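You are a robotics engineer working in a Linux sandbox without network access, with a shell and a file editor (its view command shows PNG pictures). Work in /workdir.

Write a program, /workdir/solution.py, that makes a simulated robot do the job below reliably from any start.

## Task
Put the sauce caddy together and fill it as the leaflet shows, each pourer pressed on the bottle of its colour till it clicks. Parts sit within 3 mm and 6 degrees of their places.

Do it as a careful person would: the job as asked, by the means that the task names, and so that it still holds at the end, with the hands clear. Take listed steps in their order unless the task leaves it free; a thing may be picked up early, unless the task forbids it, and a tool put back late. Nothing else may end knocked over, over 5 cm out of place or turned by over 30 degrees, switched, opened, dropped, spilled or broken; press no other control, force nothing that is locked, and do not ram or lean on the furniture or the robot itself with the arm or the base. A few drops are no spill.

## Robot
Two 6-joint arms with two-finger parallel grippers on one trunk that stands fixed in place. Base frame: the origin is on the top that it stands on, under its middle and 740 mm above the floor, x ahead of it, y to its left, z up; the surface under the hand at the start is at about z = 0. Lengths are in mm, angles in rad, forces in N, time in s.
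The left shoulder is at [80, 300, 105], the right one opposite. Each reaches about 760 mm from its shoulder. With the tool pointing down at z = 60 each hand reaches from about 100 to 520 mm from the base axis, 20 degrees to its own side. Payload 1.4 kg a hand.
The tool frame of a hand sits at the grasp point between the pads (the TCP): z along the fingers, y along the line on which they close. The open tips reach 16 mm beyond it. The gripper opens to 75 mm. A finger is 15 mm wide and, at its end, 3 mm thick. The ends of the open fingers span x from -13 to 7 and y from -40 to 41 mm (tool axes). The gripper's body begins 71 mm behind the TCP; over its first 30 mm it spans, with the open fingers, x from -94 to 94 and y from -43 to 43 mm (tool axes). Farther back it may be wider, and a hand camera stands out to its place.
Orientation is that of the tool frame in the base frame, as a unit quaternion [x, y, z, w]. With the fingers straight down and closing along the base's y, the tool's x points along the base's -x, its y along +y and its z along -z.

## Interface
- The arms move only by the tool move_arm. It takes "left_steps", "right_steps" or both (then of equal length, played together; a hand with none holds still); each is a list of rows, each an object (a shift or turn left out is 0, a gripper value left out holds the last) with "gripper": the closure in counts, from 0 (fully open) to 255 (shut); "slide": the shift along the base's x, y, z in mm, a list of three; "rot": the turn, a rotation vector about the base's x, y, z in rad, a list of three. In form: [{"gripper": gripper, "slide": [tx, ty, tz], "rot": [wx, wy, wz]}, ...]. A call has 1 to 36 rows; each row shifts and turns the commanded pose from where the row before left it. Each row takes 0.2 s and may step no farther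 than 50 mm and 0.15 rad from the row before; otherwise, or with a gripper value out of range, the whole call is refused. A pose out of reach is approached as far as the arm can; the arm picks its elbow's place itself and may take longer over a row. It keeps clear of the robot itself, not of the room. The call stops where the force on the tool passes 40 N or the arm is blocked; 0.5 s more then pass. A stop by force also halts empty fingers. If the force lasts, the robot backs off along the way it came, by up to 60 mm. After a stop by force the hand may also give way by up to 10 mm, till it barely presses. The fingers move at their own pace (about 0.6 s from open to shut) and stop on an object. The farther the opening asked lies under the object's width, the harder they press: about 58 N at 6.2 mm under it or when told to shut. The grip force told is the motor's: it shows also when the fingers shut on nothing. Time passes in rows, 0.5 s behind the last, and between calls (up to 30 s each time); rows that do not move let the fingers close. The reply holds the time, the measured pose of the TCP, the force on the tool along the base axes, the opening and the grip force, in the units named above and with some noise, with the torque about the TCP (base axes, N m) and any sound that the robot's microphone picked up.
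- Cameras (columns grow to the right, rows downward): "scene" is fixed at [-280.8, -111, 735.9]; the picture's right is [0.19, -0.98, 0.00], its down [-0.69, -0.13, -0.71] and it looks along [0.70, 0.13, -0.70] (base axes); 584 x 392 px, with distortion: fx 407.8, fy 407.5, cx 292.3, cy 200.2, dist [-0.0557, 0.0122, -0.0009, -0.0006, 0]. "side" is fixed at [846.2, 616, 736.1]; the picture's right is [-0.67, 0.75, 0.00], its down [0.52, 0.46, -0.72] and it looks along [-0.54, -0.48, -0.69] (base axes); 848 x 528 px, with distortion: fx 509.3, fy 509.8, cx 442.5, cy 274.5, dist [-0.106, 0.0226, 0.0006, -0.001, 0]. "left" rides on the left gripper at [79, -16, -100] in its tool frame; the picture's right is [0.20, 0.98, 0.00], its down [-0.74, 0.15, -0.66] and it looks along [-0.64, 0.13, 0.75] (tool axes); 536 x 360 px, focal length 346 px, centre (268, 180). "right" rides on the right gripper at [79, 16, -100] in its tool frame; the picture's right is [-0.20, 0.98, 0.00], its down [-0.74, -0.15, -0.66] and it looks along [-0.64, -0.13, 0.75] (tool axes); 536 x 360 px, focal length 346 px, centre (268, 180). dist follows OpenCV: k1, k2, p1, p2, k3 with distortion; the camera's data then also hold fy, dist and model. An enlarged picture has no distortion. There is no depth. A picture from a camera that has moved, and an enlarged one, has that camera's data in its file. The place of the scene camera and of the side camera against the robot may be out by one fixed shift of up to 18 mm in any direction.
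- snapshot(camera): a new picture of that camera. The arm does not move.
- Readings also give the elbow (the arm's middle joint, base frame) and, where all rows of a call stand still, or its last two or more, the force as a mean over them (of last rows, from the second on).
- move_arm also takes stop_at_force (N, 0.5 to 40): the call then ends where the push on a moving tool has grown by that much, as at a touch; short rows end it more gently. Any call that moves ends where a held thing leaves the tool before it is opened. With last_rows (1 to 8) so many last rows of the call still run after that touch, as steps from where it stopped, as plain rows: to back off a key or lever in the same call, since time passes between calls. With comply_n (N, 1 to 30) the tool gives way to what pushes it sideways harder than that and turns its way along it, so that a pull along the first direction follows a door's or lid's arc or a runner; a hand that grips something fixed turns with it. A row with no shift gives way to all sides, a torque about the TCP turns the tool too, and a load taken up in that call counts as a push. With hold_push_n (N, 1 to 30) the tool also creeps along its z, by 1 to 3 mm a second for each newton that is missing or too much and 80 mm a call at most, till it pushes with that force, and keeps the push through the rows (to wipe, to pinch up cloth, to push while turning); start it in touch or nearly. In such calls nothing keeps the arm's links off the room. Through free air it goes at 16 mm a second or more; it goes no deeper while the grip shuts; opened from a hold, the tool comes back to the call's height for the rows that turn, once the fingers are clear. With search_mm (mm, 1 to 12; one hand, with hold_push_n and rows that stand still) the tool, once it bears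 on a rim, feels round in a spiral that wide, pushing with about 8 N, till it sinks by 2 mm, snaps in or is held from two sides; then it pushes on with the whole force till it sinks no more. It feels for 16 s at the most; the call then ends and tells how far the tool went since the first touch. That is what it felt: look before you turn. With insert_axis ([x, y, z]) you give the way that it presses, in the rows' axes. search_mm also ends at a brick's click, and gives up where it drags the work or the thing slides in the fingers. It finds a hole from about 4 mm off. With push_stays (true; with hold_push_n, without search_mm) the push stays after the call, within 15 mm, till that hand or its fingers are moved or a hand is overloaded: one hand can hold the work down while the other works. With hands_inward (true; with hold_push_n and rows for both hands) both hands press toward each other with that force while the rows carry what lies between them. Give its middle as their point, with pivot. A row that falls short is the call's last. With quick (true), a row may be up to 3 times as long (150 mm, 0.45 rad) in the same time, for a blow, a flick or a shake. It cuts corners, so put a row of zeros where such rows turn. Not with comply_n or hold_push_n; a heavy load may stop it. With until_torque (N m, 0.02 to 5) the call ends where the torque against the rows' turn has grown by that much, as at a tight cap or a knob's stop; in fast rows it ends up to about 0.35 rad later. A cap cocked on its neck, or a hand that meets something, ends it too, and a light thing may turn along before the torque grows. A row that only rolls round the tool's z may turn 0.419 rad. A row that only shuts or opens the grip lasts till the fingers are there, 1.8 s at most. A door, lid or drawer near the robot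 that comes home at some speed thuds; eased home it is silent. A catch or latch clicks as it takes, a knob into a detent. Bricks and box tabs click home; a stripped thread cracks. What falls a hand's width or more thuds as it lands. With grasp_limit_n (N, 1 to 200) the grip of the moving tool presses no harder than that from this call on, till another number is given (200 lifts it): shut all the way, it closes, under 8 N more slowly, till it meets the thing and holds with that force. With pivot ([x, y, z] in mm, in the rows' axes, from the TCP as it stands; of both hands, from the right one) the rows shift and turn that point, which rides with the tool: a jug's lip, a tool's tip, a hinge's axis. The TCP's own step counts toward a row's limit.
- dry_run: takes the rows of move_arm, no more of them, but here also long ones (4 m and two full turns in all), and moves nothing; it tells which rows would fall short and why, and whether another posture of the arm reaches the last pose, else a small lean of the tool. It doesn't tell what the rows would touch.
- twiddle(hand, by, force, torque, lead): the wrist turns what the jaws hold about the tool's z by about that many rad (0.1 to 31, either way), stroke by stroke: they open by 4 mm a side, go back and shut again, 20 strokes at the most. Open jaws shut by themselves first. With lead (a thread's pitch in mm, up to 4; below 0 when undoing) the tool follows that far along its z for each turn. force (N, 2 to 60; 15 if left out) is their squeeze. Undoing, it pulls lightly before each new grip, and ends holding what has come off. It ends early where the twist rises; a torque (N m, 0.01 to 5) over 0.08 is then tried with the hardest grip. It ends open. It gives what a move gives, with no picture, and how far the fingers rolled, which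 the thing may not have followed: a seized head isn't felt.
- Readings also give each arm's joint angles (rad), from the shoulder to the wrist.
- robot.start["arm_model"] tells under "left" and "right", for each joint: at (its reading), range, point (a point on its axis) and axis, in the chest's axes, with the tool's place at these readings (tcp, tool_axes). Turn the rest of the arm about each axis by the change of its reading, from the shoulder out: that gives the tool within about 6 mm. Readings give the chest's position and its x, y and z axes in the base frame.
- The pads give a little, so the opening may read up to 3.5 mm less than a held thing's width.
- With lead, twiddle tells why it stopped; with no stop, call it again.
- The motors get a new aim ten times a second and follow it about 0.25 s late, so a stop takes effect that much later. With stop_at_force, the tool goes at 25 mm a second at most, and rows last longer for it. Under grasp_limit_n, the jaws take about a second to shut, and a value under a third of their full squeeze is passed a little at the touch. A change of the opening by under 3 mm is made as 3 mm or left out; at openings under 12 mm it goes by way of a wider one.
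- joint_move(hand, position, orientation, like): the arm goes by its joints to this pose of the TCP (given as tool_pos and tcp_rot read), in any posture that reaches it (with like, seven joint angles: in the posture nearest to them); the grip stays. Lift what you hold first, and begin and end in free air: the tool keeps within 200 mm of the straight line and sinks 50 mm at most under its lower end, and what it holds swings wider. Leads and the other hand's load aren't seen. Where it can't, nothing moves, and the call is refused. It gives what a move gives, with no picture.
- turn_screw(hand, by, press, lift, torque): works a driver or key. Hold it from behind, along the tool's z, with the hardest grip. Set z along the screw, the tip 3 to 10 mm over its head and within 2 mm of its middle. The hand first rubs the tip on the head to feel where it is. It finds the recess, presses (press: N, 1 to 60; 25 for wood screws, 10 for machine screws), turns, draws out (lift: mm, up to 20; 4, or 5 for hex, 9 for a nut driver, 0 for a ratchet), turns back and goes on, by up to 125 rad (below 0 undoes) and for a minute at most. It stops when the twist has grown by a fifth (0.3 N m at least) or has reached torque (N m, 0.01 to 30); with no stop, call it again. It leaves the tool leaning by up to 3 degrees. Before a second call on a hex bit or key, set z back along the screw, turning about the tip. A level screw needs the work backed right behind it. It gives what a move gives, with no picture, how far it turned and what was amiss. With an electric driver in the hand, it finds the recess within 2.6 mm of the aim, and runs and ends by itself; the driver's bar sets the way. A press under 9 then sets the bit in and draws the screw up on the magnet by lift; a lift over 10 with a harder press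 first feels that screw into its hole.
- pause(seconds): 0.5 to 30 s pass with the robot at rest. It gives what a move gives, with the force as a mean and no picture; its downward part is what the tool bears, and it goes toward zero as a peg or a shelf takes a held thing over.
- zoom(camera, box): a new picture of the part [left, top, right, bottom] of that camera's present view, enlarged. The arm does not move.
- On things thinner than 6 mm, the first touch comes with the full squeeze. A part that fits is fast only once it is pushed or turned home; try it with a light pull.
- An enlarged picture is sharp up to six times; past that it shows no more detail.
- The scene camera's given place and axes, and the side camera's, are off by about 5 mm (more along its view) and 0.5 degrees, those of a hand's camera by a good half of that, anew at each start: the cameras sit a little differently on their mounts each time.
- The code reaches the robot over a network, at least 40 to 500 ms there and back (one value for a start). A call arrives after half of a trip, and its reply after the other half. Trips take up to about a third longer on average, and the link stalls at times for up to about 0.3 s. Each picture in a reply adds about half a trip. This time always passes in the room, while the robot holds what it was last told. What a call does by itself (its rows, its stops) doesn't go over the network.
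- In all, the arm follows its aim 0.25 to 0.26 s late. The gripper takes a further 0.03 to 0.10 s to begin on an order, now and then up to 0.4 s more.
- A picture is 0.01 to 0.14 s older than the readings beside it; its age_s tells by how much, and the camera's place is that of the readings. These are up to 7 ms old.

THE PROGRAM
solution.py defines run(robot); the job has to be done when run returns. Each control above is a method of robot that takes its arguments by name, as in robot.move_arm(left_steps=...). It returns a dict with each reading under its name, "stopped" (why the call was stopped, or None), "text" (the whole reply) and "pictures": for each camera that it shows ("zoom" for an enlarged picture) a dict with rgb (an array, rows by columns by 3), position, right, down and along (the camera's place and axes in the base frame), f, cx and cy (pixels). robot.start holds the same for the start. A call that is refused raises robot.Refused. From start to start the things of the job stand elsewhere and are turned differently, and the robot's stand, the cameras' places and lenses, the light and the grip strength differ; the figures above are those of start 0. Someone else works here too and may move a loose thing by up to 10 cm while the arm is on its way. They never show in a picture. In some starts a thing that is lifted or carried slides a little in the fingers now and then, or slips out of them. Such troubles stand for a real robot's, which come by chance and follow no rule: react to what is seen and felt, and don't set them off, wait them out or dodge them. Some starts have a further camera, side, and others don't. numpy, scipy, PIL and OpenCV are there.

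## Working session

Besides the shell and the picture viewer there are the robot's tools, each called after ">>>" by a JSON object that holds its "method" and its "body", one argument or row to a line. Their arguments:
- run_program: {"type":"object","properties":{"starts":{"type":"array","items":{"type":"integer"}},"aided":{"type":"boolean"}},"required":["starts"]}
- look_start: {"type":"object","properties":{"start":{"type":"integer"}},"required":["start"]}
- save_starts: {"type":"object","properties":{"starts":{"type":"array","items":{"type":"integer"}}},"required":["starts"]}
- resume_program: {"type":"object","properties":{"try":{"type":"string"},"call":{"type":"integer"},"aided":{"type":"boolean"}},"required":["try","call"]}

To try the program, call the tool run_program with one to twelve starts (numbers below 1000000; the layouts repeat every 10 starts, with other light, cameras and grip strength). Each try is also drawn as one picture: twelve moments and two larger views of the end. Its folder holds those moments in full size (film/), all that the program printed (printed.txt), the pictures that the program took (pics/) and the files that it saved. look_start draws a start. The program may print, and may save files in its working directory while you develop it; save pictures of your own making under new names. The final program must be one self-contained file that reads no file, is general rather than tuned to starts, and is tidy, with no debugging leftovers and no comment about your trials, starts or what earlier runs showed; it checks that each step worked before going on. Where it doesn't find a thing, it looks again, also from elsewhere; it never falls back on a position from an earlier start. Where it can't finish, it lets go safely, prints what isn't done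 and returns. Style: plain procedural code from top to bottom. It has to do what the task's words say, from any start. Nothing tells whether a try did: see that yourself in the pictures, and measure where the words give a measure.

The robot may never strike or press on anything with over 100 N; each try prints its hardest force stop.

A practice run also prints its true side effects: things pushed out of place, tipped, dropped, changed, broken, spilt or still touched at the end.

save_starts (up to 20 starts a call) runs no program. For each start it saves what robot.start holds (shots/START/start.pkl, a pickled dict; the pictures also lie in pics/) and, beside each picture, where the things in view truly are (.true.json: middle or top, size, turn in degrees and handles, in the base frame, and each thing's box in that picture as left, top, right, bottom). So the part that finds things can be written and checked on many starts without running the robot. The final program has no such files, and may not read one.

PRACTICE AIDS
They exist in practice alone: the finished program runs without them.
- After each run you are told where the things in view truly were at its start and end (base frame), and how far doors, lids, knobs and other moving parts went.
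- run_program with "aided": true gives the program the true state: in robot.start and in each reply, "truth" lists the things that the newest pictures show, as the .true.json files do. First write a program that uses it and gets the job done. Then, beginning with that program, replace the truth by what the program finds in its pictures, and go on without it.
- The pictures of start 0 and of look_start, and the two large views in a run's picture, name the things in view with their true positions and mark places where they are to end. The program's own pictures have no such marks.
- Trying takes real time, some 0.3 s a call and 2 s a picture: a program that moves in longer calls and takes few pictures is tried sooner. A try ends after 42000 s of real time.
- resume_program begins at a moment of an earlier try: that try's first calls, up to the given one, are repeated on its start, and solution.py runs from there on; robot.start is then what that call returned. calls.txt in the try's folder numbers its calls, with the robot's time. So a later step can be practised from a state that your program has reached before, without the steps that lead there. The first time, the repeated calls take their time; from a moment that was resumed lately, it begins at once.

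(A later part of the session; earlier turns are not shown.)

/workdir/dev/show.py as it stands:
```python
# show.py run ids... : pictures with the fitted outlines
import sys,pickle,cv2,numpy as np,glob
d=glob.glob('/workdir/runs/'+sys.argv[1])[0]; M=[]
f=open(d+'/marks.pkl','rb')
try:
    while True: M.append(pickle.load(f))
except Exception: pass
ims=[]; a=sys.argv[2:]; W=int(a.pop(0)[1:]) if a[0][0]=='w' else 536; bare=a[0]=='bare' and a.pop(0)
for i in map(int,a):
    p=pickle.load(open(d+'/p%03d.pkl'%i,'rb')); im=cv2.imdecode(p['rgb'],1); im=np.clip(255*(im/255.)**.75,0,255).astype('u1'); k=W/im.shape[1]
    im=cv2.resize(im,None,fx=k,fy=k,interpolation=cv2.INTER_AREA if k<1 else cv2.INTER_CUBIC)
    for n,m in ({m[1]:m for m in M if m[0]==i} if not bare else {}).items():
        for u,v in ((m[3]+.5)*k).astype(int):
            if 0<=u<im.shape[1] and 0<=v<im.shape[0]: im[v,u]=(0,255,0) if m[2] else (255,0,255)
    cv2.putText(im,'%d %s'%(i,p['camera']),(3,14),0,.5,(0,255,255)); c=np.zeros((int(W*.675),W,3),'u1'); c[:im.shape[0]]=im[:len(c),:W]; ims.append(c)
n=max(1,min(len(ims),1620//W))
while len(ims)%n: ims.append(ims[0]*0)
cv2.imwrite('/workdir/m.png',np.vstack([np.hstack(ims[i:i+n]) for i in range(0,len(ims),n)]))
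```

>>> {"method": "run_program", "body": {
  "starts": [220,221,222,223,224,225,226,227,228,229,81,82],
  "aided": true
}}

```text
start 220: the program ran to its end; ended at 969 s after 779 calls; force stops 0; side effects: none; picture: runs/036_start220/film.png
truly, at the start (base frame, mm): caddy middle [515.0, 100.0, 23.0], turned 48.0 degrees; divider middle [514.0, 443.0, 25.0], turned -157.0 degrees; divider middle [537.0, 388.0, 25.0], turned -157.0 degrees; handle board middle [560.0, 333.0, 80.0], turned -157.0 degrees; soy bottle middle [426.0, -61.0, 52.0], turned 59.0 degrees; vinegar bottle middle [196.0, -35.0, 52.0], turned 80.0 degrees; oil bottle middle [136.0, -142.0, 52.0], turned -58.0 degrees; chilli pot middle [23.0, 153.0, 39.0], turned -118.0 degrees; pepper shaker middle [165.0, 55.0, 39.0], turned -43.0 degrees; toothpick pot middle [301.0, 27.0, 35.0], turned -32.0 degrees; red pourer middle [290.0, 288.0, 15.0], turned -61.0 degrees; blue pourer middle [153.0, 206.0, 15.0], turned -45.0 degrees; yellow pourer middle [342.0, -16.0, 15.0], turned -40.0 degrees; divider holder middle [537.0, 388.0, 9.0], turned -157.0 degrees; leaflet middle [610.0, -106.0, 133.0], turned -135.0 degrees
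truly, at the end (base frame, mm): caddy middle [384.0, 177.0, 23.0], turned 39.0 degrees; divider middle [361.0, 158.0, 26.0], turned 129.0 degrees; divider middle [407.0, 196.0, 26.0], turned 129.0 degrees; handle board middle [385.0, 177.0, 81.0], turned -141.0 degrees; soy bottle middle [320.0, 164.0, 58.0], turned 89.0 degrees; vinegar bottle middle [366.0, 200.0, 58.0], turned 140.0 degrees; oil bottle middle [412.0, 238.0, 58.0], turned 14.0 degrees; chilli pot middle [357.0, 117.0, 45.0], turned -81.0 degrees; pepper shaker middle [403.0, 155.0, 45.0], turned 26.0 degrees; toothpick pot middle [448.0, 191.0, 41.0], turned -3.0 degrees; red pourer middle [320.0, 164.0, 112.0], turned -82.0 degrees; blue pourer middle [366.0, 200.0, 112.0], turned 4.0 degrees; yellow pourer middle [412.0, 238.0, 112.0], turned -60.0 degrees
The caddy is put together and filled.

start 221: the program ran to its end; ended at 1329 s after 984 calls; force stops 0; side effects: none; picture: runs/036_start221/film.png
truly, at the start (base frame, mm): caddy middle [453.0, -60.0, 23.0], turned 30.0 degrees; divider middle [747.0, -49.0, 25.0], turned 166.0 degrees; divider middle [732.0, -108.0, 25.0], turned 166.0 degrees; handle board middle [717.0, -166.0, 80.0], turned 166.0 degrees; soy bottle middle [89.0, -8.0, 52.0], turned -177.0 degrees; vinegar bottle middle [249.0, 49.0, 52.0], turned -118.0 degrees; oil bottle middle [201.0, -106.0, 52.0], turned -159.0 degrees; chilli pot middle [273.0, -204.0, 39.0], turned -128.0 degrees; pepper shaker middle [365.0, 96.0, 39.0], turned 12.0 degrees; toothpick pot middle [71.0, -101.0, 35.0], turned -26.0 degrees; red pourer middle [272.0, 159.0, 15.0], turned 152.0 degrees; blue pourer middle [544.0, 77.0, 15.0], turned 118.0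 degrees; yellow pourer middle [272.0, -36.0, 15.0], turned 123.0 degrees; leaflet middle [514.0, -360.0, 133.0], turned -178.0 degrees; divider holder middle [732.0, -108.0, 9.0], turned 166.0 degrees
truly, at the end (base frame, mm): caddy middle [339.0, -97.0, 23.0], turned 1.0 degrees; divider middle [309.0, -97.0, 26.0], turned -89.0 degrees; divider middle [369.0, -96.0, 26.0], turned -89.0 degrees; handle board middle [339.0, -97.0, 81.0], turned -179.0 degrees; soy bottle middle [281.0, -68.0, 58.0], turned 55.0 degrees; vinegar bottle middle [338.0, -68.0, 58.0], turned -117.0 degrees; oil bottle middle [396.0, -66.0, 58.0], turned 131.0 degrees; chilli pot middle [281.0, -127.0, 45.0], turned -107.0 degrees; pepper shaker middle [339.0, -126.0, 45.0], turned -76.0 degrees; toothpick pot middle [399.0, -126.0, 41.0], turned -115.0 degrees; red pourer middle [281.0, -68.0, 112.0], turned 123.0 degrees; blue pourer middle [338.0, -68.0, 112.0], turned 79.0 degrees; yellow pourer middle [396.0, -66.0, 112.0], turned 73.0 degrees
The caddy is put together and filled.

start 222: the program ran to its end; ended at 9782 s after 8021 calls; force stops 0; side effects: none; picture: runs/036_start222/film.png
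truly, at the start (base frame, mm): caddy middle [334.0, 119.0, 23.0], turned 121.0 degrees; divider middle [508.0, 488.0, 25.0], turned -153.0 degrees; divider middle [535.0, 435.0, 25.0], turned -153.0 degrees; handle board middle [562.0, 381.0, 80.0], turned -153.0 degrees; soy bottle middle [436.0, 13.0, 52.0], turned 124.0 degrees; vinegar bottle middle [53.0, -70.0, 52.0], turned -40.0 degrees; oil bottle middle [455.0, 277.0, 52.0], turned 172.0 degrees; chilli pot middle [246.0, 28.0, 39.0], turned 139.0 degrees; pepper shaker middle [178.0, -92.0, 39.0], turned 116.0 degrees; toothpick pot middle [255.0, 328.0, 35.0], turned 64.0 degrees; red pourer middle [158.0, -10.0, 15.0], turned -81.0 degrees; blue pourer middle [348.0, 323.0, 15.0], turned 151.0 degrees; yellow pourer middle [351.0, -93.0, 15.0], turned 53.0 degrees; leaflet middle [567.0, -70.0, 133.0], turned -137.0 degrees; divider holder middle [535.0, 435.0, 9.0], turned -153.0 degrees
truly, at the end (base frame, mm): caddy middle [369.0, 108.0, 23.0], turned 127.0 degrees; divider middle [386.0, 84.0, 26.0], turned -143.0 degrees; divider middle [351.0, 131.0, 26.0], turned 37.0 degrees; handle board middle [562.0, 379.0, 80.0], turned -153.0 degrees; soy bottle middle [379.0, 44.0, 58.0], turned 154.0 degrees; vinegar bottle middle [345.0, 90.0, 58.0], turned 7.0 degrees; oil bottle middle [309.0, 138.0, 58.0], turned 139.0 degrees; chilli pot middle [427.0, 79.0, 45.0], turned 151.0 degrees; pepper shaker middle [392.0, 121.0, 45.0], turned 167.0 degrees; toothpick pot middle [356.0, 173.0, 41.0], turned 102.0 degrees; red pourer middle [379.0, 44.0, 112.0], turned -44.0 degrees; blue pourer middle [345.0, 90.0, 112.0], turned 107.0 degrees; yellow pourer middle [309.0, 138.0, 112.0], turned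 70.0 degrees
Not done: handle board

start 223: the program ran to its end; ended at 3929 s after 3925 calls; force stops 2, the hardest at 49 N; side effects: none; picture: runs/036_start223/film.png
truly, at the start (base frame, mm): caddy middle [437.0, 26.0, 23.0], turned -89.0 degrees; divider middle [715.0, 93.0, 25.0], turned 166.0 degrees; divider middle [701.0, 34.0, 25.0], turned 166.0 degrees; handle board middle [686.0, -24.0, 80.0], turned 166.0 degrees; soy bottle middle [306.0, -21.0, 52.0], turned 30.0 degrees; vinegar bottle middle [316.0, 73.0, 52.0], turned 111.0 degrees; oil bottle middle [211.0, -113.0, 52.0], turned -89.0 degrees; chilli pot middle [384.0, 201.0, 39.0], turned -35.0 degrees; pepper shaker middle [232.0, 119.0, 39.0], turned -113.0 degrees; toothpick pot middle [21.0, -151.0, 35.0], turned -124.0 degrees; red pourer middle [1.0, 92.0, 15.0], turned -65.0 degrees; blue pourer middle [160.0, 131.0, 15.0], turned 91.0 degrees; yellow pourer middle [185.0, 4.0, 15.0], turned -152.0 degrees; leaflet middle [354.0, -351.0, 133.0], turned -174.0 degrees; divider holder middle [701.0, 34.0, 9.0], turned 166.0 degrees
truly, at the end (base frame, mm): caddy middle [261.0, -83.0, 23.0], turned 148.0 degrees; divider middle [286.0, -99.0, 26.0], turned 58.0 degrees; divider middle [236.0, -68.0, 26.0], turned 58.0 degrees; handle board middle [262.0, -84.0, 81.0], turned 148.0 degrees; soy bottle middle [297.0, -140.0, 58.0], turned -60.0 degrees; vinegar bottle middle [255.0, -111.0, 61.0], turned 32.0 degrees; oil bottle middle [215.0, -86.0, 71.0], turned -142.0 degrees; chilli pot middle [327.0, -90.0, 45.0], turned -77.0 degrees; pepper shaker middle [352.0, 49.0, 39.0], turned -119.0 degrees; toothpick pot middle [228.0, -27.0, 41.0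], turned -146.0 degrees; red pourer middle [297.0, -140.0, 112.0], turned -67.0 degrees; blue pourer middle [261.0, -62.0, 18.0], turned 68.0 degrees; yellow pourer middle [413.0, -170.0, 15.0], turned 135.0 degrees; leaflet middle [354.0, -351.0, 133.0], turned -174.0 degrees
Not done: blue bottle, yellow bottle, blue pourer, yellow pourer, pepper shaker

start 224: the program ran to its end; ended at 1667 s after 994 calls; force stops 0; side effects: none; picture: runs/036_start224/film.png
truly, at the start (base frame, mm): caddy middle [404.0, -106.0, 23.0], turned 50.0 degrees; divider middle [637.0, 119.0, 25.0], turned 176.0 degrees; divider middle [633.0, 59.0, 25.0], turned 176.0 degrees; handle board middle [629.0, -1.0, 80.0], turned 176.0 degrees; soy bottle middle [28.0, 104.0, 52.0], turned -68.0 degrees; vinegar bottle middle [242.0, -210.0, 52.0], turned -19.0 degrees; oil bottle middle [213.0, -121.0, 52.0], turned -84.0 degrees; chilli pot middle [190.0, 15.0, 39.0], turned 32.0 degrees; pepper shaker middle [46.0, -101.0, 39.0], turned -23.0 degrees; toothpick pot middle [347.0, 115.0, 35.0], turned -76.0 degrees; red pourer middle [258.0, 86.0, 15.0], turned -36.0 degrees; blue pourer middle [179.0, 78.0, 15.0], turned -166.0 degrees; yellow pourer middle [489.0, 119.0, 15.0], turned 116.0 degrees; leaflet middle [521.0, -377.0, 133.0], turned -176.0 degrees; divider holder middle [633.0, 59.0, 9.0], turned 176.0 degrees
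truly, at the end (base frame, mm): caddy middle [293.0, -60.0, 23.0], turned 88.0 degrees; divider middle [292.0, -89.0, 26.0], turned 178.0 degrees; divider middle [293.0, -30.0, 26.0], turned 178.0 degrees; handle board middle [293.0, -60.0, 81.0], turned 88.0 degrees; soy bottle middle [263.0, -118.0, 58.0], turned 111.0 degrees; vinegar bottle middle [264.0, -59.0, 58.0], turned 41.0 degrees; oil bottle middle [265.0, -2.0, 58.0], turned -76.0 degrees; chilli pot middle [321.0, -120.0, 45.0], turned 50.0 degrees; pepper shaker middle [323.0, -61.0, 45.0], turned -65.0 degrees; toothpick pot middle [324.0, -3.0, 41.0], turned -87.0 degrees; red pourer middle [263.0, -118.0, 112.0], turned -37.0 degrees; blue pourer middle [264.0, -59.0, 112.0], turned -177.0 degrees; yellow pourer middle [265.0, -2.0, 112.0], turned 85.0 degrees
The caddy is put together and filled.

start 225: the program ran to its end; ended at 1276 s after 978 calls; force stops 0; side effects: none; picture: runs/036_start225/film.png
truly, at the start (base frame, mm): caddy middle [428.0, 27.0, 23.0], turned -177.0 degrees; divider middle [640.0, 167.0, 25.0], turned -158.0 degrees; divider middle [662.0, 112.0, 25.0], turned -158.0 degrees; handle board middle [685.0, 56.0, 80.0], turned -158.0 degrees; soy bottle middle [289.0, -153.0, 52.0], turned -91.0 degrees; vinegar bottle middle [190.0, -256.0, 52.0], turned 95.0 degrees; oil bottle middle [201.0, -113.0, 52.0], turned 130.0 degrees; chilli pot middle [235.0, 41.0, 39.0], turned -162.0 degrees; pepper shaker middle [88.0, 87.0, 39.0], turned -136.0 degrees; toothpick pot middle [283.0, -57.0, 35.0], turned -60.0 degrees; red pourer middle [316.0, 301.0, 15.0], turned 126.0 degrees; blue pourer middle [410.0, 210.0, 15.0], turned -11.0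 degrees; yellow pourer middle [204.0, -50.0, 15.0], turned 98.0 degrees; leaflet middle [567.0, -286.0, 133.0], turned -172.0 degrees; divider holder middle [662.0, 112.0, 9.0], turned -158.0 degrees
truly, at the end (base frame, mm): caddy middle [345.0, 82.0, 23.0], turned 111.0 degrees; divider middle [355.0, 54.0, 26.0], turned -159.0 degrees; divider middle [334.0, 109.0, 26.0], turned -159.0 degrees; handle board middle [345.0, 82.0, 81.0], turned 111.0 degrees; soy bottle middle [339.0, 16.0, 58.0], turned -80.0 degrees; vinegar bottle middle [317.0, 70.0, 58.0], turned 167.0 degrees; oil bottle middle [296.0, 125.0, 58.0], turned 164.0 degrees; chilli pot middle [393.0, 37.0, 45.0], turned -119.0 degrees; pepper shaker middle [372.0, 94.0, 45.0], turned -64.0 degrees; toothpick pot middle [351.0, 147.0, 41.0], turned -144.0 degrees; red pourer middle [339.0, 16.0, 112.0], turned 79.0 degrees; blue pourer middle [317.0, 70.0, 112.0], turned 121.0 degrees; yellow pourer middle [296.0, 125.0, 112.0], turned 159.0 degrees
The caddy is put together and filled.

start 226: the program ran to its end; ended at 1580 s after 932 calls; force stops 0; side effects: none; picture: runs/036_start226/film.png
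truly, at the start (base frame, mm): caddy middle [455.0, 135.0, 23.0], turned 41.0 degrees; divider middle [491.0, 481.0, 25.0], turned -146.0 degrees; divider middle [525.0, 431.0, 25.0], turned -146.0 degrees; handle board middle [558.0, 381.0, 80.0], turned -146.0 degrees; soy bottle middle [146.0, 165.0, 52.0], turned -23.0 degrees; vinegar bottle middle [348.0, -230.0, 52.0], turned 59.0 degrees; oil bottle middle [172.0, -4.0, 52.0], turned 85.0 degrees; chilli pot middle [211.0, 58.0, 39.0], turned 53.0 degrees; pepper shaker middle [380.0, 323.0, 39.0], turned 126.0 degrees; toothpick pot middle [455.0, -185.0, 35.0], turned 93.0 degrees; red pourer middle [66.0, 147.0, 15.0], turned -40.0 degrees; blue pourer middle [345.0, 28.0, 15.0], turned -77.0 degrees; yellow pourer middle [420.0, -123.0, 15.0], turned 139.0 degrees; divider holder middle [525.0, 431.0, 9.0], turned -146.0 degrees; leaflet middle [689.0, -2.0, 133.0], turned -143.0 degrees
truly, at the end (base frame, mm): caddy middle [388.0, 186.0, 23.0], turned 42.0 degrees; divider middle [365.0, 166.0, 26.0], turned 132.0 degrees; divider middle [410.0, 205.0, 26.0], turned -48.0 degrees; handle board middle [388.0, 187.0, 81.0], turned -138.0 degrees; soy bottle middle [325.0, 169.0, 58.0], turned -61.0 degrees; vinegar bottle middle [369.0, 207.0, 58.0], turned 142.0 degrees; oil bottle middle [411.0, 247.0, 58.0], turned 147.0 degrees; chilli pot middle [362.0, 125.0, 45.0], turned 85.0 degrees; pepper shaker middle [406.0, 165.0, 45.0], turned 158.0 degrees; toothpick pot middle [450.0, 203.0, 41.0], turned -155.0 degrees; red pourer middle [325.0, 169.0, 112.0], turned 11.0 degrees; blue pourer middle [369.0, 207.0, 112.0], turned 166.0 degrees; yellow pourer middle [411.0, 247.0, 112.0], turned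 131.0 degrees
The caddy is put together and filled.

start 227: the program ran to its end; ended at 1017 s after 937 calls; force stops 0; side effects: none; picture: runs/036_start227/film.png
truly, at the start (base frame, mm): caddy middle [401.0, -17.0, 23.0], turned 173.0 degrees; divider middle [725.0, 81.0, 25.0], turned 173.0 degrees; divider middle [717.0, 22.0, 25.0], turned 173.0 degrees; handle board middle [710.0, -38.0, 80.0], turned 173.0 degrees; soy bottle middle [575.0, -59.0, 52.0], turned -152.0 degrees; vinegar bottle middle [-64.0, -125.0, 52.0], turned -42.0 degrees; oil bottle middle [348.0, 111.0, 52.0], turned 15.0 degrees; chilli pot middle [181.0, -169.0, 39.0], turned -90.0 degrees; pepper shaker middle [117.0, -83.0, 39.0], turned -52.0 degrees; toothpick pot middle [204.0, 13.0, 35.0], turned -160.0 degrees; red pourer middle [53.0, 99.0, 15.0], turned 154.0 degrees; blue pourer middle [371.0, -143.0, 15.0], turned -154.0 degrees; yellow pourer middle [357.0, 223.0, 15.0], turned -7.0 degrees; leaflet middle [428.0, -353.0, 133.0], turned 178.0 degrees; divider holder middle [717.0, 22.0, 9.0], turned 173.0 degrees
truly, at the end (base frame, mm): caddy middle [400.0, -15.0, 23.0], turned 173.0 degrees; divider middle [430.0, -19.0, 26.0], turned 83.0 degrees; divider middle [370.0, -11.0, 26.0], turned 83.0 degrees; handle board middle [760.0, 6.0, 21.0], turned 74.0 degrees; soy bottle middle [451.0, -56.0, 58.0], turned -117.0 degrees; vinegar bottle middle [395.0, -45.0, 58.0], turned -139.0 degrees; oil bottle middle [338.0, -38.0, 58.0], turned -2.0 degrees; chilli pot middle [462.0, 6.0, 45.0], turned -57.0 degrees; pepper shaker middle [402.0, 13.0, 45.0], turned -89.0 degrees; toothpick pot middle [344.0, 20.0, 41.0], turned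 -168.0 degrees; red pourer middle [451.0, -56.0, 112.0], turned 51.0 degrees; blue pourer middle [396.0, -45.0, 112.0], turned -141.0 degrees; yellow pourer middle [338.0, -38.0, 112.0], turned -44.0 degrees; leaflet middle [428.0, -353.0, 133.0], turned 178.0 degrees
Not done: handle board

start 228: the program ran to its end; ended at 1447 s after 886 calls; force stops 0; side effects: none; picture: runs/036_start228/film.png
truly, at the start (base frame, mm): caddy middle [293.0, 331.0, 23.0], turned -14.0 degrees; divider middle [566.0, 444.0, 25.0], turned -139.0 degrees; divider middle [605.0, 399.0, 25.0], turned -139.0 degrees; handle board middle [645.0, 354.0, 80.0], turned -139.0 degrees; soy bottle middle [185.0, -228.0, 52.0], turned 48.0 degrees; vinegar bottle middle [400.0, -38.0, 52.0], turned -152.0 degrees; oil bottle middle [390.0, 84.0, 52.0], turned -141.0 degrees; chilli pot middle [241.0, 0.0, 39.0], turned 52.0 degrees; pepper shaker middle [446.0, 29.0, 39.0], turned 134.0 degrees; toothpick pot middle [470.0, 131.0, 35.0], turned -105.0 degrees; red pourer middle [170.0, 98.0, 15.0], turned -116.0 degrees; blue pourer middle [345.0, -130.0, 15.0], turned 115.0 degrees; yellow pourer middle [268.0, 137.0, 15.0], turned 103.0 degrees; divider holder middle [605.0, 399.0, 9.0], turned -139.0 degrees; leaflet middle [584.0, -125.0, 133.0], turned -136.0 degrees
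truly, at the end (base frame, mm): caddy middle [296.0, 330.0, 23.0], turned -15.0 degrees; divider middle [268.0, 338.0, 26.0], turned -105.0 degrees; divider middle [325.0, 324.0, 26.0], turned -105.0 degrees; handle board middle [297.0, 331.0, 81.0], turned 165.0 degrees; soy bottle middle [247.0, 373.0, 58.0], turned 74.0 degrees; vinegar bottle middle [304.0, 359.0, 58.0], turned -87.0 degrees; oil bottle middle [359.0, 344.0, 58.0], turned -86.0 degrees; chilli pot middle [232.0, 318.0, 45.0], turned 107.0 degrees; pepper shaker middle [288.0, 301.0, 45.0], turned -30.0 degrees; toothpick pot middle [345.0, 289.0, 41.0], turned -50.0 degrees; red pourer middle [247.0, 373.0, 112.0], turned -31.0 degrees; blue pourer middle [696.0, 403.0, 12.0], turned -157.0 degrees; yellow pourer middle [360.0, 344.0, 112.0], turned 148.0 degrees
Not done: blue pourer

start 229: the program ran to its end; ended at 1347 s after 1159 calls; force stops 0; side effects: none; picture: runs/036_start229/film.png
truly, at the start (base frame, mm): caddy middle [360.0, 129.0, 23.0], turned -56.0 degrees; divider middle [573.0, -75.0, 25.0], turned 172.0 degrees; divider middle [564.0, -134.0, 25.0], turned 172.0 degrees; handle board middle [556.0, -194.0, 80.0], turned 172.0 degrees; soy bottle middle [247.0, -195.0, 52.0], turned -156.0 degrees; vinegar bottle middle [65.0, -136.0, 52.0], turned -40.0 degrees; oil bottle middle [261.0, -118.0, 52.0], turned 24.0 degrees; chilli pot middle [-17.0, -217.0, 39.0], turned -143.0 degrees; pepper shaker middle [161.0, -56.0, 39.0], turned -10.0 degrees; toothpick pot middle [359.0, -107.0, 35.0], turned 80.0 degrees; red pourer middle [190.0, 109.0, 15.0], turned 178.0 degrees; blue pourer middle [143.0, 215.0, 15.0], turned -14.0 degrees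; yellow pourer middle [294.0, -56.0, 15.0], turned 6.0 degrees; leaflet middle [352.0, -403.0, 133.0], turned 177.0 degrees; divider holder middle [564.0, -134.0, 9.0], turned 172.0 degrees
truly, at the end (base frame, mm): caddy middle [334.0, 57.0, 23.0], turned 8.0 degrees; divider middle [305.0, 53.0, 26.0], turned -83.0 degrees; divider middle [363.0, 61.0, 26.0], turned -82.0 degrees; handle board middle [333.0, 57.0, 81.0], turned -172.0 degrees; soy bottle middle [271.0, 79.0, 58.0], turned -128.0 degrees; vinegar bottle middle [331.0, 87.0, 58.0], turned 17.0 degrees; oil bottle middle [388.0, 95.0, 58.0], turned 106.0 degrees; chilli pot middle [279.0, 21.0, 45.0], turned -65.0 degrees; pepper shaker middle [337.0, 29.0, 45.0], turned 9.0 degrees; toothpick pot middle [395.0, 34.0, 41.0], turned 65.0 degrees; red pourer middle [271.0, 79.0, 112.0], turned 166.0 degrees; blue pourer middle [331.0, 87.0, 112.0], turned 34.0 degrees; yellow pourer middle [388.0, 95.0, 112.0], turned -126.0 degrees; leaflet middle [352.0, -403.0, 133.0], turned 177.0 degrees
The caddy is put together and filled.

start 81: the program ran to its end; ended at 1325 s after 806 calls; force stops 0; side effects: none; picture: runs/036_start81/film.png
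truly, at the start (base frame, mm): caddy middle [453.0, -60.0, 23.0], turned 30.0 degrees; divider middle [747.0, -49.0, 25.0], turned 166.0 degrees; divider middle [732.0, -108.0, 25.0], turned 166.0 degrees; handle board middle [717.0, -166.0, 80.0], turned 166.0 degrees; soy bottle middle [89.0, -8.0, 52.0], turned -177.0 degrees; vinegar bottle middle [249.0, 49.0, 52.0], turned -118.0 degrees; oil bottle middle [201.0, -106.0, 52.0], turned -159.0 degrees; chilli pot middle [273.0, -204.0, 39.0], turned -128.0 degrees; pepper shaker middle [365.0, 96.0, 39.0], turned 12.0 degrees; toothpick pot middle [71.0, -101.0, 35.0], turned -26.0 degrees; red pourer middle [272.0, 159.0, 15.0], turned 152.0 degrees; blue pourer middle [544.0, 77.0, 15.0], turned 118.0 degrees; yellow pourer middle [272.0, -36.0, 15.0], turned 123.0 degrees; leaflet middle [514.0, -360.0, 133.0], turned -178.0 degrees; divider holder middle [732.0, -108.0, 9.0], turned 166.0 degrees
truly, at the end (base frame, mm): caddy middle [411.0, -9.0, 23.0], turned 3.0 degrees; divider middle [381.0, -11.0, 26.0], turned -87.0 degrees; divider middle [440.0, -8.0, 26.0], turned -87.0 degrees; handle board middle [410.0, -9.0, 81.0], turned -177.0 degrees; soy bottle middle [351.0, 16.0, 58.0], turned -124.0 degrees; vinegar bottle middle [409.0, 19.0, 58.0], turned -96.0 degrees; oil bottle middle [469.0, 23.0, 58.0], turned -117.0 degrees; chilli pot middle [353.0, -42.0, 45.0], turned -105.0 degrees; pepper shaker middle [411.0, -38.0, 45.0], turned 125.0 degrees; toothpick pot middle [470.0, -35.0, 41.0], turned -73.0 degrees; red pourer middle [351.0, 16.0, 112.0], turned 144.0 degrees; blue pourer middle [409.0, 19.0, 112.0], turned 94.0 degrees; yellow pourer middle [469.0, 23.0, 112.0], turned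 96.0 degrees
The caddy is put together and filled.

start 82: the program ran to its end; ended at 993 s after 843 calls; force stops 0; side effects: none; picture: runs/036_start82/film.png
truly, at the start (base frame, mm): caddy middle [334.0, 119.0, 23.0], turned 121.0 degrees; divider middle [508.0, 488.0, 25.0], turned -153.0 degrees; divider middle [535.0, 435.0, 25.0], turned -153.0 degrees; handle board middle [562.0, 381.0, 80.0], turned -153.0 degrees; soy bottle middle [436.0, 13.0, 52.0], turned 124.0 degrees; vinegar bottle middle [53.0, -70.0, 52.0], turned -40.0 degrees; oil bottle middle [455.0, 277.0, 52.0], turned 172.0 degrees; chilli pot middle [246.0, 28.0, 39.0], turned 139.0 degrees; pepper shaker middle [178.0, -92.0, 39.0], turned 116.0 degrees; toothpick pot middle [255.0, 328.0, 35.0], turned 64.0 degrees; red pourer middle [158.0, -10.0, 15.0], turned -81.0 degrees; blue pourer middle [348.0, 323.0, 15.0], turned 151.0 degrees; yellow pourer middle [351.0, -93.0, 15.0], turned 53.0 degrees; leaflet middle [567.0, -70.0, 133.0], turned -137.0 degrees; divider holder middle [535.0, 435.0, 9.0], turned -153.0 degrees
truly, at the end (base frame, mm): caddy middle [335.0, 119.0, 23.0], turned 121.0 degrees; divider middle [350.0, 94.0, 26.0], turned -149.0 degrees; divider middle [319.0, 144.0, 26.0], turned -149.0 degrees; handle board middle [334.0, 119.0, 81.0], turned 121.0 degrees; soy bottle middle [339.0, 53.0, 58.0], turned 126.0 degrees; vinegar bottle middle [310.0, 104.0, 58.0], turned -170.0 degrees; oil bottle middle [279.0, 154.0, 58.0], turned 134.0 degrees; chilli pot middle [390.0, 84.0, 45.0], turned -179.0 degrees; pepper shaker middle [358.0, 135.0, 45.0], turned -160.0 degrees; toothpick pot middle [329.0, 184.0, 41.0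], turned 56.0 degrees; red pourer middle [339.0, 53.0, 112.0], turned -31.0 degrees; blue pourer middle [310.0, 104.0, 112.0], turned 92.0 degrees; yellow pourer middle [279.0, 154.0, 112.0], turned 95.0 degrees
The caddy is put together and filled.
```

```bash
cd /workdir; cp solution_031.py solution.py; cat lg.sh; grep -nE "SETBACK|JUMP|DROP|FAILED|SKIP|STOPPED|plan |> lose" runs/036_start222/dbg.txt | cut -c1-160 | head -60
```

```text
#!/bin/bash
# lg.sh run [pattern] : log after the survey, without observations
sed -n '/< survey/,$p' /workdir/runs/$1/dbg.txt | grep -vE "  obs |[<>] (travel|view_of|line_up)|< (pick_up|set_down)|^ *File|\^\^|offset" | grep -E "${2:-.}" | sed 's/  */ /g' | cut -c1-${W:-150}
279: 167 plan first divider left cost 0.6 tilt 15
336: 269 plan second divider left cost 0.7 tilt 15
353: 299 JUMP second divider [ 27.6   0.7 -62.7] on left at [345.0, 141.0, 33.0] tilt 91
354: 299 STOPPED stopped in row 27 (left hand): the held thing left the tool; the commanded pose is now the measured one
355: 299 > lose second divider
357: 301 SETBACK the second divider slipped out
504: 342 plan hold second divider left cost 2.0 instead of inf
507: 352 JUMP second divider [-28.1   4.2  61.7] on caddy at [345.0, 141.0, 33.0] tilt 91
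518: 374 plan handover second divider left cost 1.6 tilts 90 20 [371.6  56.9 275.2] [23.3]
595: 506 STOPPED stopped in row 3 (right hand): touch
606: 510 plan handle board left cost 1.0 tilt 20
651: 586 STOPPED stopped in row 5 (left hand): touch
690: 636 JUMP handle board [ 0.9 -0.8 -7.8] on left at [335.0, 119.0, 107.0] tilt 1
692: 637 STOPPED stopped in row 3 (left hand): touch
710: 644 JUMP handle board [-0.9  1.9  7.7] on left at [335.0, 120.0, 125.0] tilt 0
769: 726 STOPPED stopped in row 5 (left hand): touch
809: 776 STOPPED stopped in row 5 (left hand): touch
845: 824 STOPPED stopped in row 5 (left hand): touch
949: 950 STOPPED stopped in row 5 (left hand): touch
1020:1039 STOPPED stopped in row 5 (left hand): touch
1060:1086 STOPPED stopped in row 5 (left hand): touch
1062:1089 SETBACK the handle board does not go in
1189:1151 STOPPED stopped in row 5 (left hand): touch
1229:1201 STOPPED stopped in row 5 (left hand): touch
1265:1248 STOPPED stopped in row 5 (left hand): touch
1301:1295 STOPPED stopped in row 5 (left hand): touch
1341:1346 STOPPED stopped in row 5 (left hand): touch
1437:1454 STOPPED stopped in row 5 (left hand): touch
1473:1502 STOPPED stopped in row 5 (left hand): touch
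1509:1549 STOPPED stopped in row 5 (left hand): touch
1549:1595 STOPPED stopped in row 5 (left hand): touch
1576:1620 SETBACK the handle board does not go in
1703:1675 STOPPED stopped in row 5 (left hand): touch
1743:1725 STOPPED stopped in row 5 (left hand): touch
1779:1768 STOPPED stopped in row 5 (left hand): touch
1815:1816 STOPPED stopped in row 5 (left hand): touch
1847:1849 STOPPED stopped in row 5 (left hand): touch
1883:1895 STOPPED stopped in row 5 (left hand): touch
1952:1984 STOPPED stopped in row 5 (left hand): touch
1985:2032 STOPPED stopped in row 5 (left hand): touch
2055:2118 STOPPED stopped in row 5 (left hand): touch
2091:2160 STOPPED stopped in row 5 (left hand): touch
2093:2162 SETBACK the handle board does not go in
2220:2225 STOPPED stopped in row 5 (left hand): touch
2260:2276 STOPPED stopped in row 5 (left hand): touch
2296:2324 STOPPED stopped in row 5 (left hand): touch
2324:2351 STOPPED stopped in row 5 (left hand): touch
2364:2402 STOPPED stopped in row 5 (left hand): touch
2392:2432 STOPPED stopped in row 5 (left hand): touch
2420:2460 STOPPED stopped in row 5 (left hand): touch
2452:2493 STOPPED stopped in row 5 (left hand): touch
2488:2541 STOPPED stopped in row 5 (left hand): touch
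2524:2582 STOPPED stopped in row 5 (left hand): touch
2564:2632 STOPPED stopped in row 5 (left hand): touch
2600:2673 STOPPED stopped in row 5 (left hand): touch
2602:2675 SETBACK the handle board does not go in
2729:2730 STOPPED stopped in row 5 (left hand): touch
2761:2764 STOPPED stopped in row 5 (left hand): touch
2797:2808 STOPPED stopped in row 5 (left hand): touch
2833:2856 STOPPED stopped in row 5 (left hand): touch
```

```bash
cd /workdir; W=170 ./lg.sh 036_start222 "divider|handle" | sed -n '1,400p' | grep -E "lined|lowered|seated|placed|guess|gripped|RESTS" | head -40 | cut -c1-150; sed -n 640,660p runs/036_start222/dbg.txt | cut -c1-150
```

```text
 210 gripped first divider width 5.2 force 53.0
 248 lined first divider bel [ 0.9 1. 45.9] lean 0.3 true [-0.4 0.2 45. ] tilt 1 0 F [ 0.7 -1.2 -0.3]
 264 lowered first divider bel [0.1 0.1 4.9] lean 0.2 true [-0.4 0.2 5. ] tilt 0 0 F [ 0.2 -0.6 0.2]
 265 seated first divider bel [0.8 0.7 0.2] lean 0.2 true [ 0.6 0.2 -0. ] tilt 0 0 F [ 0.9 -1.8 3.8]
 269 placed first divider bel [ 0.3 0.1 -0.2] lean 0.4 true [ 0.6 0.2 -0. ] tilt 0 0
 291 gripped second divider width 5.3 force 52.8
 342 guess second divider caddy lean 0 [314.7 144.3 6.1] 0.0
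 342 guess second divider caddy lean 91 [331.4 158. 34.1] 0.6411874982057857
 342 guess second divider caddy lean 90 [351.5 123.2 33.2] 0.7236973601221697
 371 gripped second divider width 38.8 force 53.1
 401 gripped second divider width 5.2 force 53.1
 442 lined second divider bel [ 1.3 -0.3 47.8] lean 0.4 true [ 1.4 -1.2 48. ] tilt 179 0 F [0.9 2.9 0.4]
 452 lowered second divider bel [ 1.3 -0.2 38.1] lean 0.3 true [ 1.4 -0.2 38. ] tilt 179 0 F [1.1 3.3 4. ]
 488 lined second divider bel [ 0.5 -1.3 45.4] lean 0.3 true [ 0.4 -1.2 45. ] tilt 180 0 F [1.7 3.6 0.8]
 504 lowered second divider bel [ 0.5 -0.7 3.9] lean 0.4 true [-0.6 -0.2 4. ] tilt 180 0 F [-0.6 0. 0.3]
 506 seated second divider bel [ 0.8 -0.2 0.2] lean 0.3 true [-0.6 0.8 1. ] tilt 180 0 F [-0.2 -1.1 0.2]
 510 placed second divider bel [-0.3 0. -0.5] lean 0.5 true [-0.6 0.8 0. ] tilt 180 0
 533 gripped handle board width 5.2 force 52.9
 570 lined handle board bel [ 0.7 0.8 45.7] lean 0.2 true [ 0.1 1. 45. ] tilt 0 0 F [-0.4 0. -0.5]
 586 lowered handle board bel [ 0.4 -0.4 20. ] lean 0.2 true [-0.9 -0. 20. ] tilt 0 0 F [-1.9 0.3 1.6]
 622 lined handle board bel [ 0.1 0.1 46. ] lean 0.1 true [ 0.1 -0. 45. ] tilt 0 0 F [-1.2 1.6 -2.3]
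 637 lowered handle board bel [-0.3 0.2 26.7] lean 0.1 true [ 0.1 -1. 19. ] tilt 1 0 F [-1.8 2.4 -1. ]
 670 lined handle board bel [ 0.6 -0.8 46.3] lean 0.3 true [ 0.1 -1. 45. ] tilt 0 0 F [ 0.2 -0.3 0.7]
 679 lowered handle board bel [ 0.5 -0.5 38.9] lean 0.4 true [-0.9 -1. 38. ] tilt 0 0 F [0.3 0.1 4.1]
 710 lined handle board bel [ 0.5 0.7 45.5] lean 0.1 true [ 0. 1. 45.] tilt 0 0 F [ 2.3 -1.2 1.3]
 726 lowered handle board bel [ 1. 1.1 19.9] lean 0.4 true [ 0. -0. 20.] tilt 0 0 F [-1.9 0.3 0.4]
 760 lined handle board bel [-1.3 -0.1 46.6] lean 0.3 true [-1. 1. 46.] tilt 0 0 F [-0.4 0.4 -2. ]
 776 lowered handle board bel [-0.5 -0.2 20.5] lean 0.5 true [-1. -0. 20.] tilt 0 0 F [-2.6 1. -2.7]
 808 lined handle board bel [ 1.4 0.4 45.9] lean 0.1 true [ 1. -0. 45.] tilt 0 0 F [-1. -0.3 -1. ]
 824 lowered handle board bel [ 0.9 -0.2 20.1] lean 0.1 true [ 0. -1. 20.] tilt 0 0 F [-2.8 1.3 -1.4]
 856 lined handle board bel [ 0.2 1.8 46.5] lean 0.0 true [ 0. 2. 46.] tilt 0 0 F [-1.4 0.9 -1.1]
 863 lowered handle board bel [-0. 2.5 40.3] lean 0.1 true [ 0. 2. 40.] tilt 0 0 F [ 1.9 -1. 7.6]
 898 lined handle board bel [ 0.1 -1. 46.5] lean 0.1 true [ 0. -1. 46.] tilt 0 0 F [-0.7 1.2 -1. ]
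 909 lowered handle board bel [-0.4 -1.9 38.1] lean 0.3 true [-1. -1. 38.] tilt 0 0 F [0.4 1.7 5.8]
 934 lined handle board bel [ 1.4 0.6 46.1] lean 0.1 true [ 1.1 1. 45. ] tilt 0 0 F [-0.3 0.2 -0.9]
 950 lowered handle board bel [ 0.1 1.1 20.2] lean 0.2 true [-0.9 -0. 20. ] tilt 0 0 F [-1.7 0.8 -1.4]
 981 lined handle board bel [-0.4 0.4 46. ] lean 0.1 true [-0.9 -0. 46. ] tilt 0 0 F [-1.1 0.4 -2.1]
 989 lowered handle board bel [-1.9 1.1 40.2] lean 0.1 true [-2.9 1. 40. ] tilt 0 0 F [ 1.7 -0.3 6.1]
1023 lined handle board bel [ 1.9 -1. 46.2] lean 0.1 true [ 0.1 -2. 46. ] tilt 0 0 F [-0.9 -0.7 -0.1]
1039 lowered handle board bel [ 0.8 -1.6 20.3] lean 0.3 true [-0.9 1. 21. ] tilt 2 0 F [-2.1 0.8 -0.6]
 561   obs 123 left handle board OK sup 0.80 d2 0 n 122 step [ 0.1  0.   0.1  0.   0.  -0. ] sig [0.5 0.3 0.5]
 570 lined handle board bel [ 0.7  0.8 45.7] lean 0.2 true [ 0.1  1.  45. ] tilt 0 0 F [-0.4  0.  -0.5]
 572  feel handle board bel [-0.  -0.7 44.2] lean 0.3 true [ 0.1  1.  44. ] tilt 0 0 F [-0.5  0.5 -1.2]
 573  feel handle board bel [-0.5  1.2 43. ] lean 0.3 true [-1.9  1.  42. ] tilt 0 0 F [ 1.9 -1.   0.3]
 575  feel handle board bel [ 0.2  1.  42. ] lean 0.3 true [-0.9  1.  41. ] tilt 0 0 F [ 0.3 -0.6  0.1]
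 576  feel handle board bel [ 0.4  1.  41. ] lean 0.3 true [-0.9  1.  40. ] tilt 0 0 F [-0.2 -0.2  0.2]
 578  feel handle board bel [ 0.1  0.6 38.4] lean 0.3 true [-0.9  1.  38. ] tilt 0 0 F [-0.1  0.2 -0.5]
 579  feel handle board bel [-0.   0.1 36.5] lean 0.2 true [-0.9  1.  36. ] tilt 0 0 F [0.7 0.2 0.4]
 581  feel handle board bel [-0.   0.1 35.5] lean 0.2 true [-0.9  1.  35. ] tilt 0 0 F [-0.2 -0.   0.5]
 582  feel handle board bel [-0.1  0.1 33.5] lean 0.2 true [-0.9  1.  33. ] tilt 0 0 F [-0.8  0.5 -0.5]
 584  feel handle board bel [-0.2 -0.4 32.8] lean 0.1 true [-0.9  1.  32. ] tilt 0 0 F [ 1.6 -0.7  0.9]
 586 STOPPED stopped in row 5 (left hand): touch
 586 lowered handle board bel [ 0.4 -0.4 20. ] lean 0.2 true [-0.9 -0.  20. ] tilt 0 0 F [-1.9  0.3  1.6]
 588 > view_of right
 588 > travel right
 592 < travel True cpu 0.0
 592 < view_of  cpu 0.1
 592   obs 129 side caddy OK sup 0.84 d2 0 n 333 step [0.2 0.7 0.9 0.  0.  0.1] sig [0.8 2.1 2. ]
 592   obs 128 scene caddy OK sup 0.83 d2 1 n 414 step [ 0.1 -0.3  0.2  0.  -0.   0.1] sig [1.  1.3 1.2]
 592   obs 127 left caddy OK sup 0.86 d2 0 n 194 step [-0.   0.1 -0.1  0.  -0.   0. ] sig [0.6 0.4 0.5]
 592   obs 130 right caddy OK sup 0.81 d2 1 n 118 step [-0.5  0.  -0.7  0.1  0.1 -0.1] sig [1.  1.3 1.3]
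```

```bash
cd /workdir; for s in 223 227 228; do echo == $s; W=150 ./lg.sh 036_start$s "SETBACK|DROP|RESTS|FAILED|SKIP|plan (hold|roll|hand)|limit|left the" | awk '{k=$0; sub(/^ *[0-9]+ /,"",k); if(!(k in seen)){seen[k]=1; print}}' | head -$([ $s = 223 ] && echo 34 || echo 12); done
```

```text
== 223
 457 plan handle board right cost 5.1 tilt 65
 680 DROP yellow bottle from [ 319.4 -114.7 61.1] row 18 of 20
 680 SETBACK the yellow bottle slipped out
 680 RESTS yellow bottle {'name': 'oil bottle', 'centre': [331.0, -93.0, 74.0], 'size': [44.0, 44.0, 103.0], 'yaw': -76.0, 'tilt': 43, 'foot_top_z': [
 759 plan hold yellow bottle None cost inf instead of inf
 759 SETBACK the yellow bottle can't be taken as it lies
 769 FAILED yellow bottle the yellow bottle can't be taken as it lies
 769 SKIP yellow bottle {'centre': [331.0, -93.0, 74.0], 'yaw': -76.0, 'tilt': 43}
1101 SETBACK the blue pourer can't be held over its place
1119 SETBACK no way for the blue pourer
1134 STOPPED stopped in row 21 (left hand): the force on the tool passed its limit at 42 N (the readings are from after the stop); the commanded pose 
1169 STOPPED stopped in row 22 (left hand): the force on the tool passed its limit at 49 N (the readings are from after the stop); the commanded pose 
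1273 SETBACK the blue pourer did not click
1275 SETBACK the blue pourer can't be set down as it is held
1275 FAILED blue pourer the blue pourer can't be set down as it is held
1337 SKIP blue pourer {'centre': [264.0, -57.0, 21.0], 'yaw': 7.0, 'tilt': 180}
1337 SETBACK the blue bottle is out of reach
1421 SETBACK the fingers missed the caddy
1427 SETBACK the caddy can't be moved
1427 FAILED blue bottle the blue bottle is out of reach
1427 SKIP blue bottle {'centre': [257.0, -106.0, 61.0], 'yaw': 29.0, 'tilt': 15}
2028 DROP pepper shaker from [301. 64.9 72.9] row 12 of 23
2028 SETBACK the pepper shaker slipped out
2028 RESTS pepper shaker {'name': 'pepper shaker', 'centre': [294.0, 135.0, 39.0], 'size': [44.0, 44.0, 78.0], 'yaw': -99.0, 'tilt': 0, 'foot_top_z': 
2206 SETBACK the pepper shaker does not go in
3867 FAILED pepper shaker the pepper shaker does not go in
3888 SKIP pepper shaker {'centre': [352.0, 49.0, 39.0], 'yaw': -119.0, 'tilt': 0}
== 227
 288 plan handle board left cost 1.9 tilt 40
 307 DROP handle board from [445.2 -13.5 78.6] row 13 of 22
 307 SETBACK the handle board slipped out
 307 RESTS handle board {'name': 'handle board', 'centre': [666.0, 34.0, 21.0], 'size': [176.0, 6.0, 150.0], 'yaw': 59.0, 'tilt': 81, 'foot_top_z': [5
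 333 plan hold handle board None cost inf instead of inf
 365 SETBACK the handle board can't be taken as it lies
 370 FAILED handle board the handle board can't be taken as it lies
 370 SKIP handle board {'centre': [666.0, 34.0, 21.0], 'yaw': 59.0, 'tilt': 81}
 856 DROP chilli pot from [501.6 15.1 178.2] row 24 of 39
 856 SETBACK the chilli pot slipped out
 856 RESTS chilli pot {'name': 'chilli pot', 'centre': [463.0, -12.0, 45.0], 'size': [45.0, 45.0, 78.0], 'yaw': -50.0, 'tilt': 0, 'foot_top_z': [6.0, 
== 228
 346 plan handle board left cost 3.3 tilt 40
 813 DROP blue pourer from [299. 369.6 175. ] row 30 of 40
 813 SETBACK the blue pourer slipped out
 813 RESTS blue pourer {'name': 'blue pourer', 'centre': [695.0, 415.0, 12.0], 'size': [29.0, 29.0, 30.0], 'yaw': 146.0, 'tilt': 128, 'foot_top_z': [-
 845 plan hold blue pourer None cost inf instead of inf
 845 SETBACK the blue pourer can't be taken as it lies
 845 FAILED blue pourer the blue pourer can't be taken as it lies
 845 SKIP blue pourer {'centre': [696.0, 403.0, 12.0], 'yaw': -157.0, 'tilt': 128}
1206 DROP pepper shaker from [355.7 172.1 74.1] row 14 of 26
1206 SETBACK the pepper shaker slipped out
1206 RESTS pepper shaker {'name': 'pepper shaker', 'centre': [383.0, 35.0, 22.0], 'size': [44.0, 44.0, 78.0], 'yaw': 179.0, 'tilt': 90, 'foot_top_z': 
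```

```bash
cd /workdir; grep -nE "DROP yellow|plan hold yellow|guess yellow" runs/036_start223/dbg.txt | head -8 | cut -c1-130; awk '/DROP yellow/{f=1} f&&/obs/{print $3}  /plan hold yellow/{exit}' runs/036_start223/dbg.txt | sort -un | tail -7 | tr '\n' ' '; echo; awk '/DROP handle/{f=1} f&&/obs/{print $3}  /plan hold handle/{exit}' runs/036_start227/dbg.txt | sort -un | tail -7 | tr '\n' ' '; echo;  awk '/DROP blue/{f=1} f&&/obs/{print $3}  /plan hold blue/{exit}' runs/036_start228/dbg.txt | sort -un | tail -7| tr '\n' ' '; echo; awk '/JUMP second/{f=1} f&&/obs/{print $3}  /plan hold second/{exit}' runs/036_start222/dbg.txt | sort -un | tr '\n' ' '
```

```text
220: 151 guess yellow bottle None lean 0 [ 210.6 -116.6    0. ] 0.8443965878751283
256: 151 guess yellow pourer None lean 0 [184.    2.5   0.1] 0.8322839908501434
680: 680 DROP yellow bottle from [ 319.4 -114.7   61.1] row 18 of 20
818: 731 guess yellow bottle caddy lean 0 [ 313.8 -107.3    6.1] 0.0
827: 731 guess yellow bottle caddy lean 130 [ 289.4 -106.5   70.7] 0.0
836: 731 guess yellow bottle caddy lean 126 [272.7 -84.7  86.3] 0.5449163983153135
845: 731 guess yellow bottle caddy lean 42 [ 300.2 -113.2   35.7] 0.8170612241578749
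882: 759 plan hold yellow bottle None cost inf instead of inf
158 159 160 162 163 164 166 
90 91 92 95 96 97 98 
157 160 161 162 163 164 165 
62 63 64 65 66 67 68 69 70 71 72 73 76 78 79 80 81 
```

```bash
cd /workdir/dev; python3 show.py 036_start223 w400 160 162 164 166; cp ../m.png /tmp/a.png; python3 show.py 036_start227 w400 92 95 97 98; cp ../m.png /tmp/b.png; python3 show.py 036_start228 w400 160 161 162 164; cp ../m.png /tmp/c.png; python3 show.py 036_start222 w400 76 78 79 80; python3 -c "
import cv2,numpy as np
cv2.imwrite('/workdir/m.png',np.vstack([cv2.imread(f) for f in ('/tmp/a.png','/tmp/b.png','/tmp/c.png','/workdir/m.png')]))"
```

```text
(no output)
```

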